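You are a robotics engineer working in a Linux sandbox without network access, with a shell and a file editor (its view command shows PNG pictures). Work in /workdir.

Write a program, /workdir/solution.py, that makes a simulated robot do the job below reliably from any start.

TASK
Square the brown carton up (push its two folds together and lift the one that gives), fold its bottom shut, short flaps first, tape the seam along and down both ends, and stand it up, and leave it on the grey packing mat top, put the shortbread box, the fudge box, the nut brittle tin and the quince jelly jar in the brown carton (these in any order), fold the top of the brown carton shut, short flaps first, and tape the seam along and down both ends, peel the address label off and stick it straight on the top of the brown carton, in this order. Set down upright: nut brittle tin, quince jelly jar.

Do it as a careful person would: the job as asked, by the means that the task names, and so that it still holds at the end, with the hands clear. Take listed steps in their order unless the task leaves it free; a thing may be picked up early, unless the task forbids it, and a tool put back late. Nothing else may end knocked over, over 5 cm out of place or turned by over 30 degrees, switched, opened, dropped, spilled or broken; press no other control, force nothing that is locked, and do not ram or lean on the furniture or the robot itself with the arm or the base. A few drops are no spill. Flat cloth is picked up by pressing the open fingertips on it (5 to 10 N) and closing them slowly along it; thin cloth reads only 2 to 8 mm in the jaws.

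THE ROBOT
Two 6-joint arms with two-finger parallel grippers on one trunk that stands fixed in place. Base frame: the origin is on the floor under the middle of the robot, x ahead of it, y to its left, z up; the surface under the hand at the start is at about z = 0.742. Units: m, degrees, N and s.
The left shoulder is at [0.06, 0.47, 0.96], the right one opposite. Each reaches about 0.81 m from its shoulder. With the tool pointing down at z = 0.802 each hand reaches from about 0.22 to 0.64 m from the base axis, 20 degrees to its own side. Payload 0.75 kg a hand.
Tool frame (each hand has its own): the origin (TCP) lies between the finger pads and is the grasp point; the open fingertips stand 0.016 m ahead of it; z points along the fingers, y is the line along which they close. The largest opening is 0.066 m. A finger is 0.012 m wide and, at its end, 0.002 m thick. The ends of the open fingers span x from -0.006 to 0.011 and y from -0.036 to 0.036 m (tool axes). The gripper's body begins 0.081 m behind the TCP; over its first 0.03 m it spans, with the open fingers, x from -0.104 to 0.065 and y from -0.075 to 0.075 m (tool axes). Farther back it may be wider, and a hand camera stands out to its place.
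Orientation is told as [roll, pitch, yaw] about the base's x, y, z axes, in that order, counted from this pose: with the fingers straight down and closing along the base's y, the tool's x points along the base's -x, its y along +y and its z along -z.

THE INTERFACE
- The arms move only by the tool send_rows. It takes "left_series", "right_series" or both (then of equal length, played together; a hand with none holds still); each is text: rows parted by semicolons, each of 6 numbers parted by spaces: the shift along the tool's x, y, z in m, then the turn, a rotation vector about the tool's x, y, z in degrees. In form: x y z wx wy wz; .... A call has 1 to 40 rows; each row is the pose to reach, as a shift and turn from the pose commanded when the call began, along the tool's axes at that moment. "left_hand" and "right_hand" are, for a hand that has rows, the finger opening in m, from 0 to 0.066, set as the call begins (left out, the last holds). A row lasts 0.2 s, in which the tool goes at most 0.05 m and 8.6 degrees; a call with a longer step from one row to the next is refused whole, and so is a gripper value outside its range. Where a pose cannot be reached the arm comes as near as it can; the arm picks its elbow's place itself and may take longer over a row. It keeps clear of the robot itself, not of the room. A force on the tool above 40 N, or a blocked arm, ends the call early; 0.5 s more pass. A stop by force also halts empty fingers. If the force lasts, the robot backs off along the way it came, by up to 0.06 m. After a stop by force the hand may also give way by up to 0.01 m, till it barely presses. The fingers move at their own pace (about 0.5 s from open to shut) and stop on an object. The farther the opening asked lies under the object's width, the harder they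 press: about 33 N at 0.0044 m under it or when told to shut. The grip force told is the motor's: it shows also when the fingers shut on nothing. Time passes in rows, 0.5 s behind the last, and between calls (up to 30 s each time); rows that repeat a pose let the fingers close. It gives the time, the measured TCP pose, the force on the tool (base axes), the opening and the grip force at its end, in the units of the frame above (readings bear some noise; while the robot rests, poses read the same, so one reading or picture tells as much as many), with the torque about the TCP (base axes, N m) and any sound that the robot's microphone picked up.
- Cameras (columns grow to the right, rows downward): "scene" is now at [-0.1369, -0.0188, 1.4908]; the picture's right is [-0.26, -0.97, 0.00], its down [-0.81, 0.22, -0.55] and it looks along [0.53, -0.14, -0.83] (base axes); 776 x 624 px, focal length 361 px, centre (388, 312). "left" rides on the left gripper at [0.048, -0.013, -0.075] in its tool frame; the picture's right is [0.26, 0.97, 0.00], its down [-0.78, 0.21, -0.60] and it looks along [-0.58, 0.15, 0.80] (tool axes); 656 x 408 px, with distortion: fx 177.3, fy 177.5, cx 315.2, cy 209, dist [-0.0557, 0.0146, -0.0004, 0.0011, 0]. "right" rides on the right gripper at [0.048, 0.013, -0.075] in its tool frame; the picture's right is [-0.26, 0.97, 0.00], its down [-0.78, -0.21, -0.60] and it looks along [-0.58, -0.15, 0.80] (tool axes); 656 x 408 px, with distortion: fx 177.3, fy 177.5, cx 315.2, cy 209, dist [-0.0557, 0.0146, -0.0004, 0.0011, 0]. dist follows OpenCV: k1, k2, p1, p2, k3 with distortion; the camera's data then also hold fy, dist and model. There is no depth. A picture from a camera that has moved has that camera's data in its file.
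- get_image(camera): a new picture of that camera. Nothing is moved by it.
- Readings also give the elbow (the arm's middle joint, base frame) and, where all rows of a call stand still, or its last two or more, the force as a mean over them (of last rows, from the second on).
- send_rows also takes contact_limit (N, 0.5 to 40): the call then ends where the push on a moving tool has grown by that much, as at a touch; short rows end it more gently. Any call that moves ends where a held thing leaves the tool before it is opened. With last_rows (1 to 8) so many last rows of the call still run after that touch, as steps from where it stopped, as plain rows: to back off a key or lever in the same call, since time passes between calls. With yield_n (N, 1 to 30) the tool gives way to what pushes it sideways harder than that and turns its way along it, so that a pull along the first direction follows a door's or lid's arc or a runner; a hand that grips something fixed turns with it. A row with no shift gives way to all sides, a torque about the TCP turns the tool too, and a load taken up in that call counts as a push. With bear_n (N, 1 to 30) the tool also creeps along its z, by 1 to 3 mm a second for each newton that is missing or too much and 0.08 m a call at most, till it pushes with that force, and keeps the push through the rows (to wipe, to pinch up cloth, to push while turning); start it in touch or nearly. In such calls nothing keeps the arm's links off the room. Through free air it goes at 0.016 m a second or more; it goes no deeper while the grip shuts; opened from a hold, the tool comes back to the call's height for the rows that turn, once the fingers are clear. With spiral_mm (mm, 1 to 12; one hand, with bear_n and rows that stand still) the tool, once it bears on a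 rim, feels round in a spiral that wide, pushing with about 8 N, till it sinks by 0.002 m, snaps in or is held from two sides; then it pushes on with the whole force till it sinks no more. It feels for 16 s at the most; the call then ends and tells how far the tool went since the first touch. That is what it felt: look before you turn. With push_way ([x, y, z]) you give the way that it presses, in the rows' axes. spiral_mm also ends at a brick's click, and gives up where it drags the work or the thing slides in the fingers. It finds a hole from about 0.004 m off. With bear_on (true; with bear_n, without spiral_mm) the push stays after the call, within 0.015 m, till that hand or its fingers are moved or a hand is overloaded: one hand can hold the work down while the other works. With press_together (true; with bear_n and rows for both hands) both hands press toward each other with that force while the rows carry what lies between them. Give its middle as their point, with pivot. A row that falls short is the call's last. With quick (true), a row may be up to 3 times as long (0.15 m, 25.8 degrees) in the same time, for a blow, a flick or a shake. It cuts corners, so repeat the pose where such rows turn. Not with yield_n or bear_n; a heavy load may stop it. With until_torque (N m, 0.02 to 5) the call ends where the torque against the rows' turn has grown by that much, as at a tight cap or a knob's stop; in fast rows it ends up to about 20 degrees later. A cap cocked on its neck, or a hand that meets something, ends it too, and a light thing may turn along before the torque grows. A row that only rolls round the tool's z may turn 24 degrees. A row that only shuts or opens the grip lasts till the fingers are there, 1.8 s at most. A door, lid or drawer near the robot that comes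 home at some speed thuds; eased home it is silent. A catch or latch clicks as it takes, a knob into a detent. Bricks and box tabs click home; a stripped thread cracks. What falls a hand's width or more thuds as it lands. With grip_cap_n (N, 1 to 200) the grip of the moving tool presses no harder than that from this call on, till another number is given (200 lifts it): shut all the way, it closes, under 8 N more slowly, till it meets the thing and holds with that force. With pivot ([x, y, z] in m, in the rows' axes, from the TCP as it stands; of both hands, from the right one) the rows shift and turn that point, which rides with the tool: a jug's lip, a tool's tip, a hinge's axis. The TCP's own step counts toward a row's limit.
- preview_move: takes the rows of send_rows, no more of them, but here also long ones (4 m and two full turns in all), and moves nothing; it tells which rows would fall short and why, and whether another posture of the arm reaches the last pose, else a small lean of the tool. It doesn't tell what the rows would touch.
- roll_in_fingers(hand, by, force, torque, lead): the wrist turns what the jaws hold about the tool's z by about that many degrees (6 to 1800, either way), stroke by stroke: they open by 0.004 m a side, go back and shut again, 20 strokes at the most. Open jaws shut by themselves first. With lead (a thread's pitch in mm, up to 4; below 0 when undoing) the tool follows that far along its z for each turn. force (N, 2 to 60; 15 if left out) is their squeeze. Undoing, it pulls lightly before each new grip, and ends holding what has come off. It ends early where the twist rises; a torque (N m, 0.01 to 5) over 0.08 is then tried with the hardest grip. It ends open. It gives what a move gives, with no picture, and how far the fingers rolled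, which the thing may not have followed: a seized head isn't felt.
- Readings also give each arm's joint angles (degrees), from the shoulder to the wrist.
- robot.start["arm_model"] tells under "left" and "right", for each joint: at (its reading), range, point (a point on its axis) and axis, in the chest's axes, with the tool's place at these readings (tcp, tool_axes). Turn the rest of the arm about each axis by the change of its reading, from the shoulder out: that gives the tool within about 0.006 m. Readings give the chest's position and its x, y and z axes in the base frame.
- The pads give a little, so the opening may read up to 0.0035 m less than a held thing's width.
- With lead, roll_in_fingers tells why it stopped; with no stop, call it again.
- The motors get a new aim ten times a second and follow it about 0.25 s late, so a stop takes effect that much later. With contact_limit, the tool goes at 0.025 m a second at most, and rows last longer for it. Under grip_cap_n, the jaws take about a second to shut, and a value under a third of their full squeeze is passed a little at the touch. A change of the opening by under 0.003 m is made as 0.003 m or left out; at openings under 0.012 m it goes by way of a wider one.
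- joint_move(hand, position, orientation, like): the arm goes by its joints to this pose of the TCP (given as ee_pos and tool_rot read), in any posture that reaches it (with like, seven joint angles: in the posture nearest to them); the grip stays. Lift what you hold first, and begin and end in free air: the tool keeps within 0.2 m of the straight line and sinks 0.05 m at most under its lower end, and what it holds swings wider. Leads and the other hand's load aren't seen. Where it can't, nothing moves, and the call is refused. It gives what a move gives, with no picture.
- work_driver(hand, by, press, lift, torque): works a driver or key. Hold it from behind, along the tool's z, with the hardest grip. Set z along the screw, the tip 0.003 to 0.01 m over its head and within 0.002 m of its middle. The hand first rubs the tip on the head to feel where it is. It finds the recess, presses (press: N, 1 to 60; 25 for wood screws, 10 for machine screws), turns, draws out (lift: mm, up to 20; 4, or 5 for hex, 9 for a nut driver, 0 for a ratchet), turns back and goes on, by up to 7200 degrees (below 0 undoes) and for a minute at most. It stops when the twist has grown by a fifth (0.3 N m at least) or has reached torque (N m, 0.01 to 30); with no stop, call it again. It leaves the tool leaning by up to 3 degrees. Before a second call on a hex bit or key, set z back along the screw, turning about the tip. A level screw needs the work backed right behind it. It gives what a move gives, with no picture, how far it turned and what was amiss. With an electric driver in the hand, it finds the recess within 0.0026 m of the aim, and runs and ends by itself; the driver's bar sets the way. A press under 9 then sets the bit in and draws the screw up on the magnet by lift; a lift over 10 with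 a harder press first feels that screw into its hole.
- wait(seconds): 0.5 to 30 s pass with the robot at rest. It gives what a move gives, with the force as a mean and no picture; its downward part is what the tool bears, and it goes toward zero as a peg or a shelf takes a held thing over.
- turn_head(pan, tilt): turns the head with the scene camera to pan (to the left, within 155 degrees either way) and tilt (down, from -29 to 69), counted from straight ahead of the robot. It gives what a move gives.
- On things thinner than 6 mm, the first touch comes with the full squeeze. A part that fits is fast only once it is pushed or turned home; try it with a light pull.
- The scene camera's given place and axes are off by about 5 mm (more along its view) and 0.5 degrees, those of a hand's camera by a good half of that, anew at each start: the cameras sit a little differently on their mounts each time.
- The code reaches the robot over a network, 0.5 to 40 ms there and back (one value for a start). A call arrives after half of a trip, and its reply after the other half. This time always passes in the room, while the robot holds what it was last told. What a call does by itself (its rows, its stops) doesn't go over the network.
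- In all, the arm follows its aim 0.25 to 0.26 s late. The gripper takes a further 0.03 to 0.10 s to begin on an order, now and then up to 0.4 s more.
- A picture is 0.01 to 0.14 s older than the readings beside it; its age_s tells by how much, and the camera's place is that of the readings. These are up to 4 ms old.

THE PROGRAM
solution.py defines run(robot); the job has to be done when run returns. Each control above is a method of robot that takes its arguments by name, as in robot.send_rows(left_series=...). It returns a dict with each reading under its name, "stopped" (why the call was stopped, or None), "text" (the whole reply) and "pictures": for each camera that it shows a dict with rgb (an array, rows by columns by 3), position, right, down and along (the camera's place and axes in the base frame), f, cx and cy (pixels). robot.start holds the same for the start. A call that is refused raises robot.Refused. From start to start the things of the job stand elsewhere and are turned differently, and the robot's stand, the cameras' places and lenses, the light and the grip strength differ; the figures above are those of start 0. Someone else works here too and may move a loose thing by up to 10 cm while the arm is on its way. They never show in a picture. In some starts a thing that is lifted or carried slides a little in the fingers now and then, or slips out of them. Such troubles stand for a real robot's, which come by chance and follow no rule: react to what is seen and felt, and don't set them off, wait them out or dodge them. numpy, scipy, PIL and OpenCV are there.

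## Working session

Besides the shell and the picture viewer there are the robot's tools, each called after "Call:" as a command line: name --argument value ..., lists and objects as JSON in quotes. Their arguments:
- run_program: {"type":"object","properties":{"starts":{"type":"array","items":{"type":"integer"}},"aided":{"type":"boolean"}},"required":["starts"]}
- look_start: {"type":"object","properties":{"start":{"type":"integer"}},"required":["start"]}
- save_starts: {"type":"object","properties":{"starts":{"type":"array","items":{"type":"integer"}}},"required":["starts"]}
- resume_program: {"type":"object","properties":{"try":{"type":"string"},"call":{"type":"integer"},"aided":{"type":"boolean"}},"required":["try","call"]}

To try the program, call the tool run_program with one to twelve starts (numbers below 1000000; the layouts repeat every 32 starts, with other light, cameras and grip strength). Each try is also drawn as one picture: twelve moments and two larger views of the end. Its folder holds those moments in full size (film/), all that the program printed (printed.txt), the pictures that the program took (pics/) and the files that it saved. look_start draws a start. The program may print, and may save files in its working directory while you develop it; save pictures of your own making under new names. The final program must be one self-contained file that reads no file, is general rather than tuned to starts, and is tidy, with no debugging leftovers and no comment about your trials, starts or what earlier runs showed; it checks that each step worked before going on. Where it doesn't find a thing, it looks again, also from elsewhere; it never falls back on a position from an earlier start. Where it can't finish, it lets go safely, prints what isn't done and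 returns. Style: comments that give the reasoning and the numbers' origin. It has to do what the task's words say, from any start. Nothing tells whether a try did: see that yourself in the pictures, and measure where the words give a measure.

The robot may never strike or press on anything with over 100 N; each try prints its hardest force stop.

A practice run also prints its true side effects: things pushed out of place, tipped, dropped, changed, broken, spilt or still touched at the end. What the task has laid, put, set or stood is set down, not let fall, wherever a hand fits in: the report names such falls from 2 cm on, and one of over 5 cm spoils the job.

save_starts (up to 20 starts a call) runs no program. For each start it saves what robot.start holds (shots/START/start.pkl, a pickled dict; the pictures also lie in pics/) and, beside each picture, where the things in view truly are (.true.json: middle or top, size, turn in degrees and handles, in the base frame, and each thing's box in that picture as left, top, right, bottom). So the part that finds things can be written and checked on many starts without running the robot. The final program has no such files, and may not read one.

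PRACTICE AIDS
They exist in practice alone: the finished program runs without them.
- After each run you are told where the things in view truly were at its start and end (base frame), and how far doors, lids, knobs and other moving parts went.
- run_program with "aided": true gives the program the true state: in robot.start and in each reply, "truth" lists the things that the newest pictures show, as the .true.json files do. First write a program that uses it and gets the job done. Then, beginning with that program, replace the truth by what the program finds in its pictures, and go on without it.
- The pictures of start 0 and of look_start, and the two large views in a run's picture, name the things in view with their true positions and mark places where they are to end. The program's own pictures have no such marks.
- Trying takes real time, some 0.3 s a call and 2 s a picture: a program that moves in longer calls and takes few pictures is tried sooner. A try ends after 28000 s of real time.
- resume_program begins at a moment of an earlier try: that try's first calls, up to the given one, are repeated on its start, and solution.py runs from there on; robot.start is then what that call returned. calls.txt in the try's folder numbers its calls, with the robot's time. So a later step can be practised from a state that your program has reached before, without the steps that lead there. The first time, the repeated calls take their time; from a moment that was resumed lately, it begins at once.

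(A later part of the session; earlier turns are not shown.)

View /workdir/tmp/m.png

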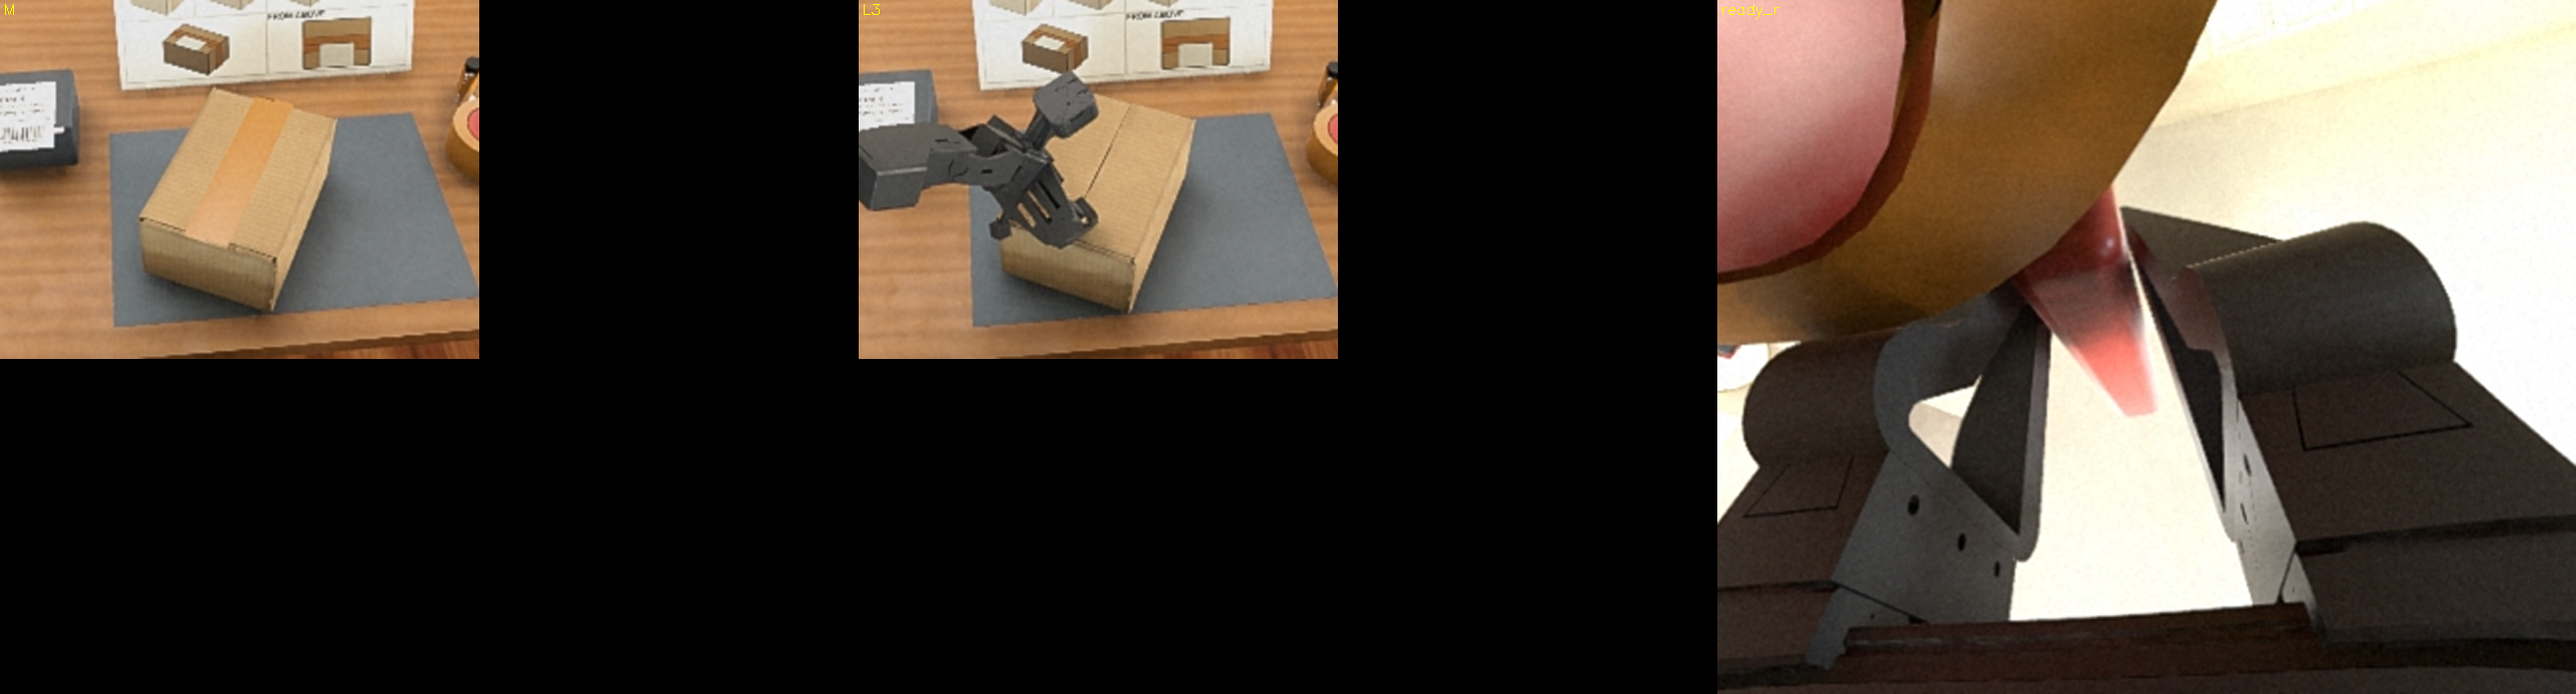

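```bash
cd /workdir && ls && wc -l dev/*.py
```

```text
__pycache__
dev
lg
mk
pics
runs
shots
solution.py
start0
tmp
   531 dev/base.py
    89 dev/carton.py
   142 dev/dbg.py
    16 dev/e1.py
    15 dev/e10.py
    20 dev/e11.py
    10 dev/e12.py
    10 dev/e13.py
    12 dev/e14.py
    26 dev/e15.py
    22 dev/e16.py
    28 dev/e17.py
    17 dev/e18.py
    24 dev/e19.py
    11 dev/e2.py
    10 dev/e20.py
    20 dev/e21.py
    22 dev/e22.py
    10 dev/e23.py
    31 dev/e24.py
    36 dev/e25.py
    20 dev/e3.py
    33 dev/e4.py
    24 dev/e5.py
    61 dev/e6.py
    56 dev/e7.py
    37 dev/e8.py
    40 dev/e9.py
    41 dev/fake.py
   348 dev/job1.py
    82 dev/job2.py
   103 dev/job3.py
   129 dev/job4.py
    34 dev/kin.py
    83 dev/lib0.py
   212 dev/see.py
  2405 total
```

```bash
cd /workdir && cat dev/base.py
```

```text
import math
import re
from itertools import product

import cv2
import numpy as np
from scipy.ndimage import map_coordinates
from scipy.optimize import least_squares
from scipy.spatial.distance import cdist
from scipy.spatial.transform import Rotation


# ---------------------------------------------------------------- geometry

def vec(*v):
    return np.array(v, float)


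EX, EY, EZ = np.eye(3)
DOWN = np.diag([-1.0, 1.0, -1.0])  # the tool's axes at roll = pitch = yaw = 0


def unit(v):
    return np.asarray(v, float) / np.linalg.norm(v)


def cos(deg):
    return math.cos(math.radians(deg))


def sin(deg):
    return math.sin(math.radians(deg))


def wrap(deg, period=360.0):
    return (deg + period / 2) % period - period / 2


def rx(deg):
    c, s = cos(deg), sin(deg)
    return np.array([[1, 0, 0], [0, c, -s], [0, s, c]])


def ry(deg):
    c, s = cos(deg), sin(deg)
    return np.array([[c, 0, s], [0, 1, 0], [-s, 0, c]])


def rz(deg):
    c, s = cos(deg), sin(deg)
    return np.array([[c, -s, 0], [s, c, 0], [0, 0, 1]])


def turn(rotvec):
    return Rotation.from_rotvec(rotvec, degrees=True).as_matrix()


def turn_between(Ra, Rb):
    """Rotation vector (degrees, in Ra's axes) that takes Ra to Rb."""
    return Rotation.from_matrix(Ra.T @ Rb).as_rotvec(degrees=True)


def from_rpy(rpy):
    return rz(rpy[2]) @ ry(rpy[1]) @ rx(rpy[0]) @ DOWN


def to_rpy(R):
    return Rotation.from_matrix(R @ DOWN).as_euler("xyz", degrees=True)


def heading(v):
    return math.degrees(math.atan2(v[1], v[0]))


def aim(azimuth, tilt, roll=0.0):
    """Tool axes with the fingers leaning `tilt` out of the vertical toward `azimuth`.

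    At roll 0 the jaws close level and the tall camera bracket (tool -x) is on the upper side.
    """
    return rz(azimuth) @ ry(-tilt) @ DOWN @ rz(roll)


def flat(azimuth):
    return vec(cos(azimuth), sin(azimuth), 0)


def tool(pointing, closing, bracket):
    """Tool axes from the fingers' direction, the jaws' line and the side for the tall bracket."""
    z = unit(pointing)
    x = unit(np.cross(closing, z))
    x = -x if x @ bracket > 0 else x
    return np.column_stack([x, np.cross(z, x), z])


def fingertip(y=0.0):
    """The end of a finger that stands `y` beside the tool's middle, in tool axes."""
    return vec(0.002, y, 0.016)


def edgewise(azimuth, tilt, side):
    """As aim(), with one finger under the other and the bracket to the left (side 1) or right."""
    return aim(azimuth, tilt, -90 * side)


def lower_tip(R, opening):
    return fingertip(-np.sign(R[2, 1]) * (opening / 2 + 0.002))


def put(point, R, part):
    """TCP pose that puts `part` (a point in tool axes) at `point`."""
    return np.asarray(point, float) - R @ part, R


def relative(frame, pose):
    return frame[1].T @ (pose[0] - frame[0]), frame[1].T @ pose[1]


def placed(frame, pose):
    return frame[0] + frame[1] @ pose[0], frame[1] @ pose[1]


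def nudged(pose, by):
    """A pose shifted (m) and turned (degrees) along its own axes by six numbers."""
    return placed(pose, (by[:3], turn(by[3:])))


# ---------------------------------------------------------------- arm model
# Link lengths and joint ranges are those of robot.start["arm_model"].

HANDS = ("left", "right")
SHOULDER = {"left": vec(0.06, 0.47, 0.96), "right": vec(0.06, -0.47, 0.96)}
SENSE = {"left": vec(-1, 1, 1, -1, 1, -1), "right": np.ones(6)}
UPPER_ARM, FOREARM, WRIST_TO_TCP = math.hypot(0.3, 0.06), 0.3, 0.2
ELBOW_KINK = math.degrees(math.atan2(0.06, 0.3))
JOINT_LOW, JOINT_HIGH = vec(-165, -100, 20, -165, -100, -165), vec(165, 70, 170, 165, 122, 165)


def links(hand, q):
    """Elbow, wrist and TCP positions and the tool's axes at the joint angles q."""
    q = q * SENSE[hand]
    elbow = SHOULDER[hand] + (rz(q[0]) @ ry(q[1] + ELBOW_KINK))[:, 2] * UPPER_ARM
    R = rz(q[0]) @ ry(q[1] + q[2])
    wrist = elbow + R[:, 2] * FOREARM
    R = R @ rz(q[3]) @ ry(q[4]) @ rz(q[5])
    return elbow, wrist, wrist + R[:, 2] * WRIST_TO_TCP, R


def solve_joints(hand, p, R, near=None):
    """Joint angles for a TCP pose, in the posture nearest to `near`; out of reach, the arm is stretched toward it."""
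    d = p - R[:, 2] * WRIST_TO_TCP - SHOULDER[hand]
    c = min(1.0, (d @ d - UPPER_ARM ** 2 - FOREARM ** 2) / (2 * UPPER_ARM * FOREARM))
    bend = math.acos(c)
    lean = math.atan2(math.hypot(d[0], d[1]), d[2])
    lean -= math.atan2(FOREARM * math.sin(bend), UPPER_ARM + FOREARM * c)
    arm = [heading(d), math.degrees(lean) - ELBOW_KINK, math.degrees(bend) + ELBOW_KINK]
    W = (rz(arm[0]) @ ry(arm[1] + arm[2])).T @ R
    pitch = math.degrees(math.acos(min(1.0, max(-1.0, W[2, 2]))))
    both = [vec(*arm, heading(s * W[:, 2]), s * pitch, heading([-s * W[2, 0], s * W[2, 1]])) * SENSE[hand]
            for s in (1, -1)]
    if near is None:
        return both[0]
    return min((near + wrap(q - near) for q in both), key=lambda q: np.abs(q - near).sum())


def joint_margin(q):
    return min((q - JOINT_LOW).min(), (JOINT_HIGH - q).min())


def overreach(hand, p, R):
    """How far (m) a pose lies beyond the stretched arm."""
    return np.linalg.norm(p - R[:, 2] * WRIST_TO_TCP - SHOULDER[hand]) - UPPER_ARM - FOREARM


def joint_lag(hand, q, way):
    """How far (degrees) each joint rests from its command after it has moved `way` (-1 to 1).

    A soft joint sags with the weight that it bears and trails by its friction, which grows
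    with that weight too. The factors are a least-squares fit to free moves of these arms.
    """
    elbow, wrist, _, R = links(hand, q)
    a = q * SENSE[hand]
    lift_axis = rz(a[0])[:, 1]
    pitch_axis = (rz(a[0]) @ ry(a[1] + a[2]) @ rz(a[3]))[:, 1]
    gripper = wrist + R[:, 2] * 0.1
    shoulder = np.cross(EZ, gripper + 0.6 * wrist + 1.2 * elbow - 2.8 * SHOULDER[hand]) @ lift_axis
    moment = np.cross(EZ, gripper - wrist)
    roll, pitch = moment @ unit(wrist - elbow) * SENSE[hand][3], moment @ pitch_axis
    sag = vec(0, 0.16 + 0.9 * shoulder, 0.53, 5.5 * roll, 2.9 * pitch - 0.07, 0.05)
    friction = vec(0.1, 0.22 + 0.62 * abs(shoulder), 0.5, 0.12 + 2.2 * abs(roll), 0.24, 0.16)
    return sag - friction * way


STIFFNESS = vec(86, 530, 454, 21, 74, 21)  # N m a radian, from how far the joints give under a push


def joint_give(hand, q, force, point):
    """How far (degrees) the joints' command must lead for `point` to push with `force`."""
    elbow, wrist, _, R = links(hand, q)
    a = q * SENSE[hand]
    forearm = rz(a[0]) @ ry(a[1] + a[2])
    axes = np.array([EZ, forearm[:, 1], forearm[:, 1], forearm[:, 2], (forearm @ rz(a[3]))[:, 1], R[:, 2]])
    levers = point - np.array([SHOULDER[hand], SHOULDER[hand], elbow, wrist, wrist, wrist])
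    return np.degrees((np.cross(levers, force) * axes).sum(axis=1) / STIFFNESS) * SENSE[hand]


# ---------------------------------------------------------------- choosing routes

TABLE, MAT = 0.740, 0.741
PLATE_EDGE, PLATE_TOP = 0.18, 0.83  # the robot's own base plate
# Outline of the gripper in tool axes: its rail, the hand camera, the tall bracket, the fingers' roots.
GRIPPER = np.array(
    [(x, y, z) for z in (-0.081, -0.111) for x in (-0.018, 0.018) for y in np.linspace(-0.075, 0.075, 7)]
    + [(x, y, z) for y in (-0.025, 0.025) for x, z in
       ((0.065, -0.075), (0.065, -0.1), (0.04, -0.075), (-0.045, -0.115), (-0.075, -0.112), (-0.104, -0.102), (-0.112, -0.13))])


def outline(p, R):
    return p + GRIPPER @ R.T


def outside(*beyond):
    """Distance from a solid, given how far a point lies beyond each of its sides."""
    beyond = np.array(beyond)
    return np.linalg.norm(np.maximum(beyond, 0), axis=0) + np.minimum(beyond.max(axis=0), 0)


# An obstacle is a function that gives the distance of points from it.
def table(points):
    return np.minimum(points[:, 2] - TABLE, outside(points[:, 0] - PLATE_EDGE, points[:, 2] - PLATE_TOP))


def post(x, y, radius, top):
    return lambda points: outside(np.hypot(*(points[:, :2] - (x, y)).T) - radius, points[:, 2] - top)


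def other_hand(*poses):
    cloud = np.vstack([outline(*pose) for pose in poses])
    return lambda points: cdist(points, cloud).min(axis=1) - 0.025


def clearance(poses, obstacles):
    """Room (m) around the gripper and around the wrist's motors, a ball of 0.06."""
    points = np.vstack([outline(*pose) for pose in poses])
    wrists = np.array([p - R[:, 2] * WRIST_TO_TCP for p, R in poses])
    return min(min(solid(points).min(), solid(wrists).min() - 0.06) for solid in (table, *obstacles))


def rate_route(hand, poses, obstacles=(), start=None, least=-180.0):
    """How much room a route leaves (degrees in the joints, mm around the gripper), and its first posture."""
    best = (least, None)
    poses = [pose[:2] for pose in poses]
    if any(overreach(hand, *pose) > 0 for pose in poses):
        return best
    poses = poses[:1] + [pose for a, b in zip(poses, poses[1:]) for pose in between(a, b, steps_between(a, b, 0.05, 12))]
    room = 1000 * clearance(poses, obstacles)
    q = solve_joints(hand, *poses[0])
    for first in [start] if start is not None else (q, wrap(q * vec(1, 1, 1, 1, -1, 1) + vec(0, 0, 0, 180, 0, 180))):
        margin, last = room, first
        for pose in poses:
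            q = solve_joints(hand, *pose, last)
            # Near its straight posture the wrist would have to whirl round: no more than 35 degrees a step.
            margin = min(margin, joint_margin(q), 35 - np.abs(q - last).max(), abs(q[4]) - 4 if q[4] * last[4] > 0 else -2.5)
            if margin <= best[0]:
                break
            last = q
        else:
            best = (margin, first)
    return best


def choose(hand, route, options, obstacles=(), enough=10, least=-3, start=None):
    """The first option whose route leaves enough room, else the roomiest; and its first posture."""
    best = (-180.0, None, None)
    for option in options:
        margin, q = rate_route(hand, route(*option), obstacles, start, best[0])
        if margin > best[0]:
            best = (margin, option, q)
        if margin >= enough:
            break
    note("choose", hand, route.__name__, best, route, obstacles)
    if best[0] < least:
        raise Stuck("the %s hand has no way to %s" % (hand, route.__name__.replace("_", " ")))
    return best[1:]


# ---------------------------------------------------------------- moving

NO_PUSH = np.zeros((2, 3))


def pushing(pose, force, part=fingertip()):
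    """A pose at which `part` of the tool pushes with `force` (N, base axes)."""
    return pose[0], pose[1], np.array([pose[1].T @ force, part])


class Stuck(Exception):
    """A step that did not work and cannot be tried again."""


class Arm:
    """What is wanted of one arm (goal) and what the robot was last told (command)."""

    def __init__(self, hand):
        self.hand = hand
        self.goal = self.command = self.q = None
        self.push = NO_PUSH
        self.way = np.zeros(6)    # the way in which each joint last moved
        self.trim = np.zeros(3)   # what the lag model misses at this place
        self.error = np.zeros(9)  # true minus read: six joint angles and the shoulder's place

    def truly(self, pose, q):
        """The true pose of something on the hand, from its read pose and the read joints."""
        p, R = placed(links(self.hand, q + self.error[:6])[2:], relative(links(self.hand, q)[2:], pose))
        return p + self.error[6:], R

    def joints_for(self, p, R, near):
        return solve_joints(self.hand, p - self.error[6:], R, near) - self.error[:6]

    def row(self, p, R, push=NO_PUSH):
        """Take the next goal; return the command that brings the soft arm there.

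        With `push` (a force and a point, in tool axes) it also leans on what it touches there.
        """
        q = self.joints_for(p + self.trim, R, self.q)
        if joint_margin(q) < -12 or overreach(self.hand, p, R) > 0.02:
            raise Stuck("the %s hand cannot reach %s %s" % (self.hand, np.round(p, 3), q.round()))
        q = q.clip(np.minimum(JOINT_LOW, self.q), np.maximum(JOINT_HIGH, self.q))
        self.goal, self.push = (p, R), push
        self.way = np.clip(self.way + (q - self.q) / 0.15, -1, 1)
        self.q = q
        lead = joint_give(self.hand, q, R @ push[0], p + R @ push[1])
        return links(self.hand, q + lead - joint_lag(self.hand, q, self.way))[2:]


class Body:
    """Both arms and the head. Poses are (position, axes); None keeps what is there."""

    def __init__(self, robot):
        self.robot = robot
        self.now = robot.start
        self.arm = {hand: Arm(hand) for hand in HANDS}
        self.holding = False  # whether a thing that leaves the fingers matters just now
        self.take_over(HANDS)

    def take_over(self, hands):
        """After a stop the robot holds the measured pose: go on from there."""
        for hand in hands:
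            arm = self.arm[hand]
            arm.q, arm.way, arm.trim = self.joints(hand), np.zeros(6), np.zeros(3)
            arm.command = arm.row(*self.pose(hand))

    def pose(self, hand):
        read = vec(*self.now[hand + "_ee_pos"]), from_rpy(self.now[hand + "_tool_rot"])
        return self.arm[hand].truly(read, self.joints(hand))

    def goal(self, hand):
        return self.arm[hand].goal

    def joints(self, hand):
        return np.delete(self.now[hand + "_joint angles"], 2)

    def where(self, hand, part):
        p, R = self.pose(hand)
        return p + R @ part

    def lag(self, hand):
        """Measured minus wanted position: what the hand touches pushes it this way."""
        return self.pose(hand)[0] - self.goal(hand)[0]

    def opening(self, hand):
        return self.now[hand + "_opening"]

    def send(self, goals, jaws, options, stumbles=3):
        """Play equally long lists of goals; False if a force or a lost hold stopped the robot."""
        rows, source = {hand: [] for hand in goals}, []
        last = {hand: self.arm[hand].command for hand in goals}
        for index, poses in enumerate(zip(*goals.values())):
            new = {hand: self.arm[hand].row(*pose) for hand, pose in zip(goals, poses)}
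            parts = max(steps_between(last[hand], new[hand], 0.048, 8.3) for hand in goals)
            for hand in goals:
                rows[hand] += between(last[hand], new[hand], parts)
            source += [index] * parts
            last = new
        for first in range(0, len(source), 40):
            call = {hand + "_hand": float(width) for hand, width in jaws.items()}
            for hand in goals:
                p0, R0 = self.arm[hand].command
                chunk = rows[hand][first:first + 40]
                call[hand + "_series"] = ";".join(
                    " ".join("%.6f" % v for v in (*(R0.T @ (p - p0)), *turn_between(R0, R))) for p, R in chunk)
                self.arm[hand].command = chunk[-1]
            self.now = self.robot.send_rows(**call, **options)
            # A row that falls a little short, or a thing that only brushed both fingers, is no reason to give up.
            stumble = re.search(r"out of reach.*?row (\d+)", self.now["text"])
            if not self.holding and "left the tool" in (self.now["stopped"] or ""):
                stumble = re.search(r"row (\d+)", self.now["stopped"])
            if stumble or self.now["stopped"]:
                self.take_over(goals)
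                if not stumble:
                    return False
                if not stumbles:
                    raise Stuck("a move keeps falling short")
                reached = source[min(first + int(stumble[1]), len(source) - 1)]
                return self.send({hand: goals[hand][reached:] for hand in goals}, jaws, options, stumbles - 1)
        return True

    def move_both(self, waypoints, jaws=None, step=0.035, swing=6.5, **options):
        """Straight lines through waypoints ({hand: pose}), the hands in step with each other."""
        jaws = jaws or {}
        at = {hand: self.goal(hand) for hand in HANDS if hand in jaws or any(hand in w for w in waypoints)}
        goals = {hand: [] for hand in at}
        for waypoint in waypoints:
            to = {}
            for hand, (p0, R0) in at.items():
                p, R = waypoint.get(hand, (None, None))[:2]
                to[hand] = (p0 if p is None else np.asarray(p, float), R0 if R is None else R)
            pushes = {hand: (waypoint[hand][2:] or (NO_PUSH,))[0] if hand in waypoint else self.arm[hand].push for hand in at}
            parts = max(max(steps_between(at[hand], to[hand], step, swing),
                            math.ceil(np.linalg.norm(pushes[hand][0] - self.arm[hand].push[0]) / 2)) for hand in at)
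            for hand in at:
                ramp = np.linspace(self.arm[hand].push, pushes[hand], parts + 1)[1:]
                goals[hand] += [(*pose, push) for pose, push in zip(between(at[hand], to[hand], parts), ramp)]
                self.arm[hand].push = pushes[hand]
            at = to
        return self.send(goals, jaws, options)

    def move(self, hand, *poses, jaws=None, **options):
        return self.move_both([{hand: pose} for pose in poses], None if jaws is None else {hand: jaws}, **options)

    def shift(self, hand, by, **options):
        return self.move(hand, (self.goal(hand)[0] + by, None), **options)

    def grip(self, hand, width, **options):
        return self.move(hand, (None, None), (None, None), jaws=width, **options)

    def settle(self, *hands, within=0.0015):
        """In free air: trim away the last millimetres between reading and goal."""
        for _ in range(3):
            off = [hand for hand in hands if np.linalg.norm(self.lag(hand)) > within]
            if not off:
                return
            for hand in off:
                self.arm[hand].trim = np.clip(self.arm[hand].trim - 0.8 * self.lag(hand), -0.015, 0.015)
            self.move_both([{hand: (None, None) for hand in off}])

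    def follow(self, waypoints, most=0.035, **options):
        """Go through waypoints against a springy load, leaning on by what the hands lag after each."""
        for waypoint in waypoints:
            if not self.move_both([waypoint], **options):
                return False
            for hand in waypoint:
                trim = self.arm[hand].trim - 0.8 * self.lag(hand)
                self.arm[hand].trim = trim * min(1.0, most / np.linalg.norm(trim))
            show(self, 'follow')
        return True

    def relax(self, *hands):
        """The next move no longer leans on anything."""
        for hand in hands:
            self.arm[hand].trim = np.zeros(3)

    def jump(self, hand, p, R, like=None):
        """Go by the joints. This also makes the robot's command exactly known again."""
        arm = self.arm[hand]
        q = arm.joints_for(p, R, arm.q if like is None else like)
        if joint_margin(q) < -12 or overreach(hand, p, R) > 0.02:
            raise Stuck("the %s hand cannot reach %s %s" % (hand, np.round(p, 3), q.round()))
        # A long way may be refused whole: then go by way of the joints' halfway angles, wrist raised.
        halfway = (arm.q + q) / 2
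        halfway[1:3] = np.minimum(halfway[1:3], (0, 100))
        if not (self.by_joints(hand, q) or self.by_joints(hand, halfway) and self.by_joints(hand, q)):
            raise Stuck("the %s arm finds no way to %s" % (hand, np.round(p, 3)))

    def by_joints(self, hand, q):
        p, R = links(hand, q)[2:]
        try:
            self.now = self.robot.joint_move(hand=hand, position=p.tolist(), orientation=to_rpy(R).tolist(),
                                             like=np.insert(q, 2, 0.0).tolist())
        except self.robot.Refused as e:
            note("refused", hand, self.arm[hand].q.round(), q.round(), str(e)[:300])
            return False
        arm = self.arm[hand]
        arm.goal, arm.command = arm.truly((p, R), q), (p, R)
        arm.q, arm.way, arm.trim, arm.push = q, np.zeros(6), np.zeros(3), NO_PUSH
        if self.now["stopped"]:
            self.take_over([hand])
        return not self.now["stopped"]

    def force(self, hand):
        return vec(*self.now[hand + "_wrist_force"])

    def press(self, hand, way, most, give=0.009):
        """Creep along `way` until the hand stays `give` behind or bears 18 N; False if nothing is met.

        Friction alone leaves a hand up to 5 mm behind and shows as up to 12 N, so less proves nothing.
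        """
        for _ in range(math.ceil(most / 0.004)):
            if not self.shift(hand, 0.004 * way):
                return True
            if -self.lag(hand) @ way > give or -self.force(hand) @ way > 18:
                return True
        return False

    def glide(self, hand, by, step=0.005):
        """Move level in short steps, trimming the height after each: good to about a millimetre."""
        parts = math.ceil(np.linalg.norm(by) / step)
        for part in range(parts):
            if not self.shift(hand, by / parts):
                return False
            note('glide', np.round(self.lag(hand) * 1000, 1))
            if part:
                self.arm[hand].trim = self.arm[hand].trim - 0.6 * self.lag(hand)[2] * EZ
        return True

    def wait(self, seconds):
        self.now = self.robot.wait(seconds=seconds)

    def picture(self, camera):
        return self.robot.get_image(camera=camera)["pictures"][camera]


def steps_between(a, b, step, swing):
    return max(1, math.ceil(max(np.linalg.norm(b[0] - a[0]) / step,
                                np.linalg.norm(turn_between(a[1], b[1])) / swing)))


def between(a, b, parts):
    w = turn_between(a[1], b[1])
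    return [(a[0] + (b[0] - a[0]) * t, a[1] @ turn(w * t)) for t in np.arange(1, parts + 1) / parts]
```

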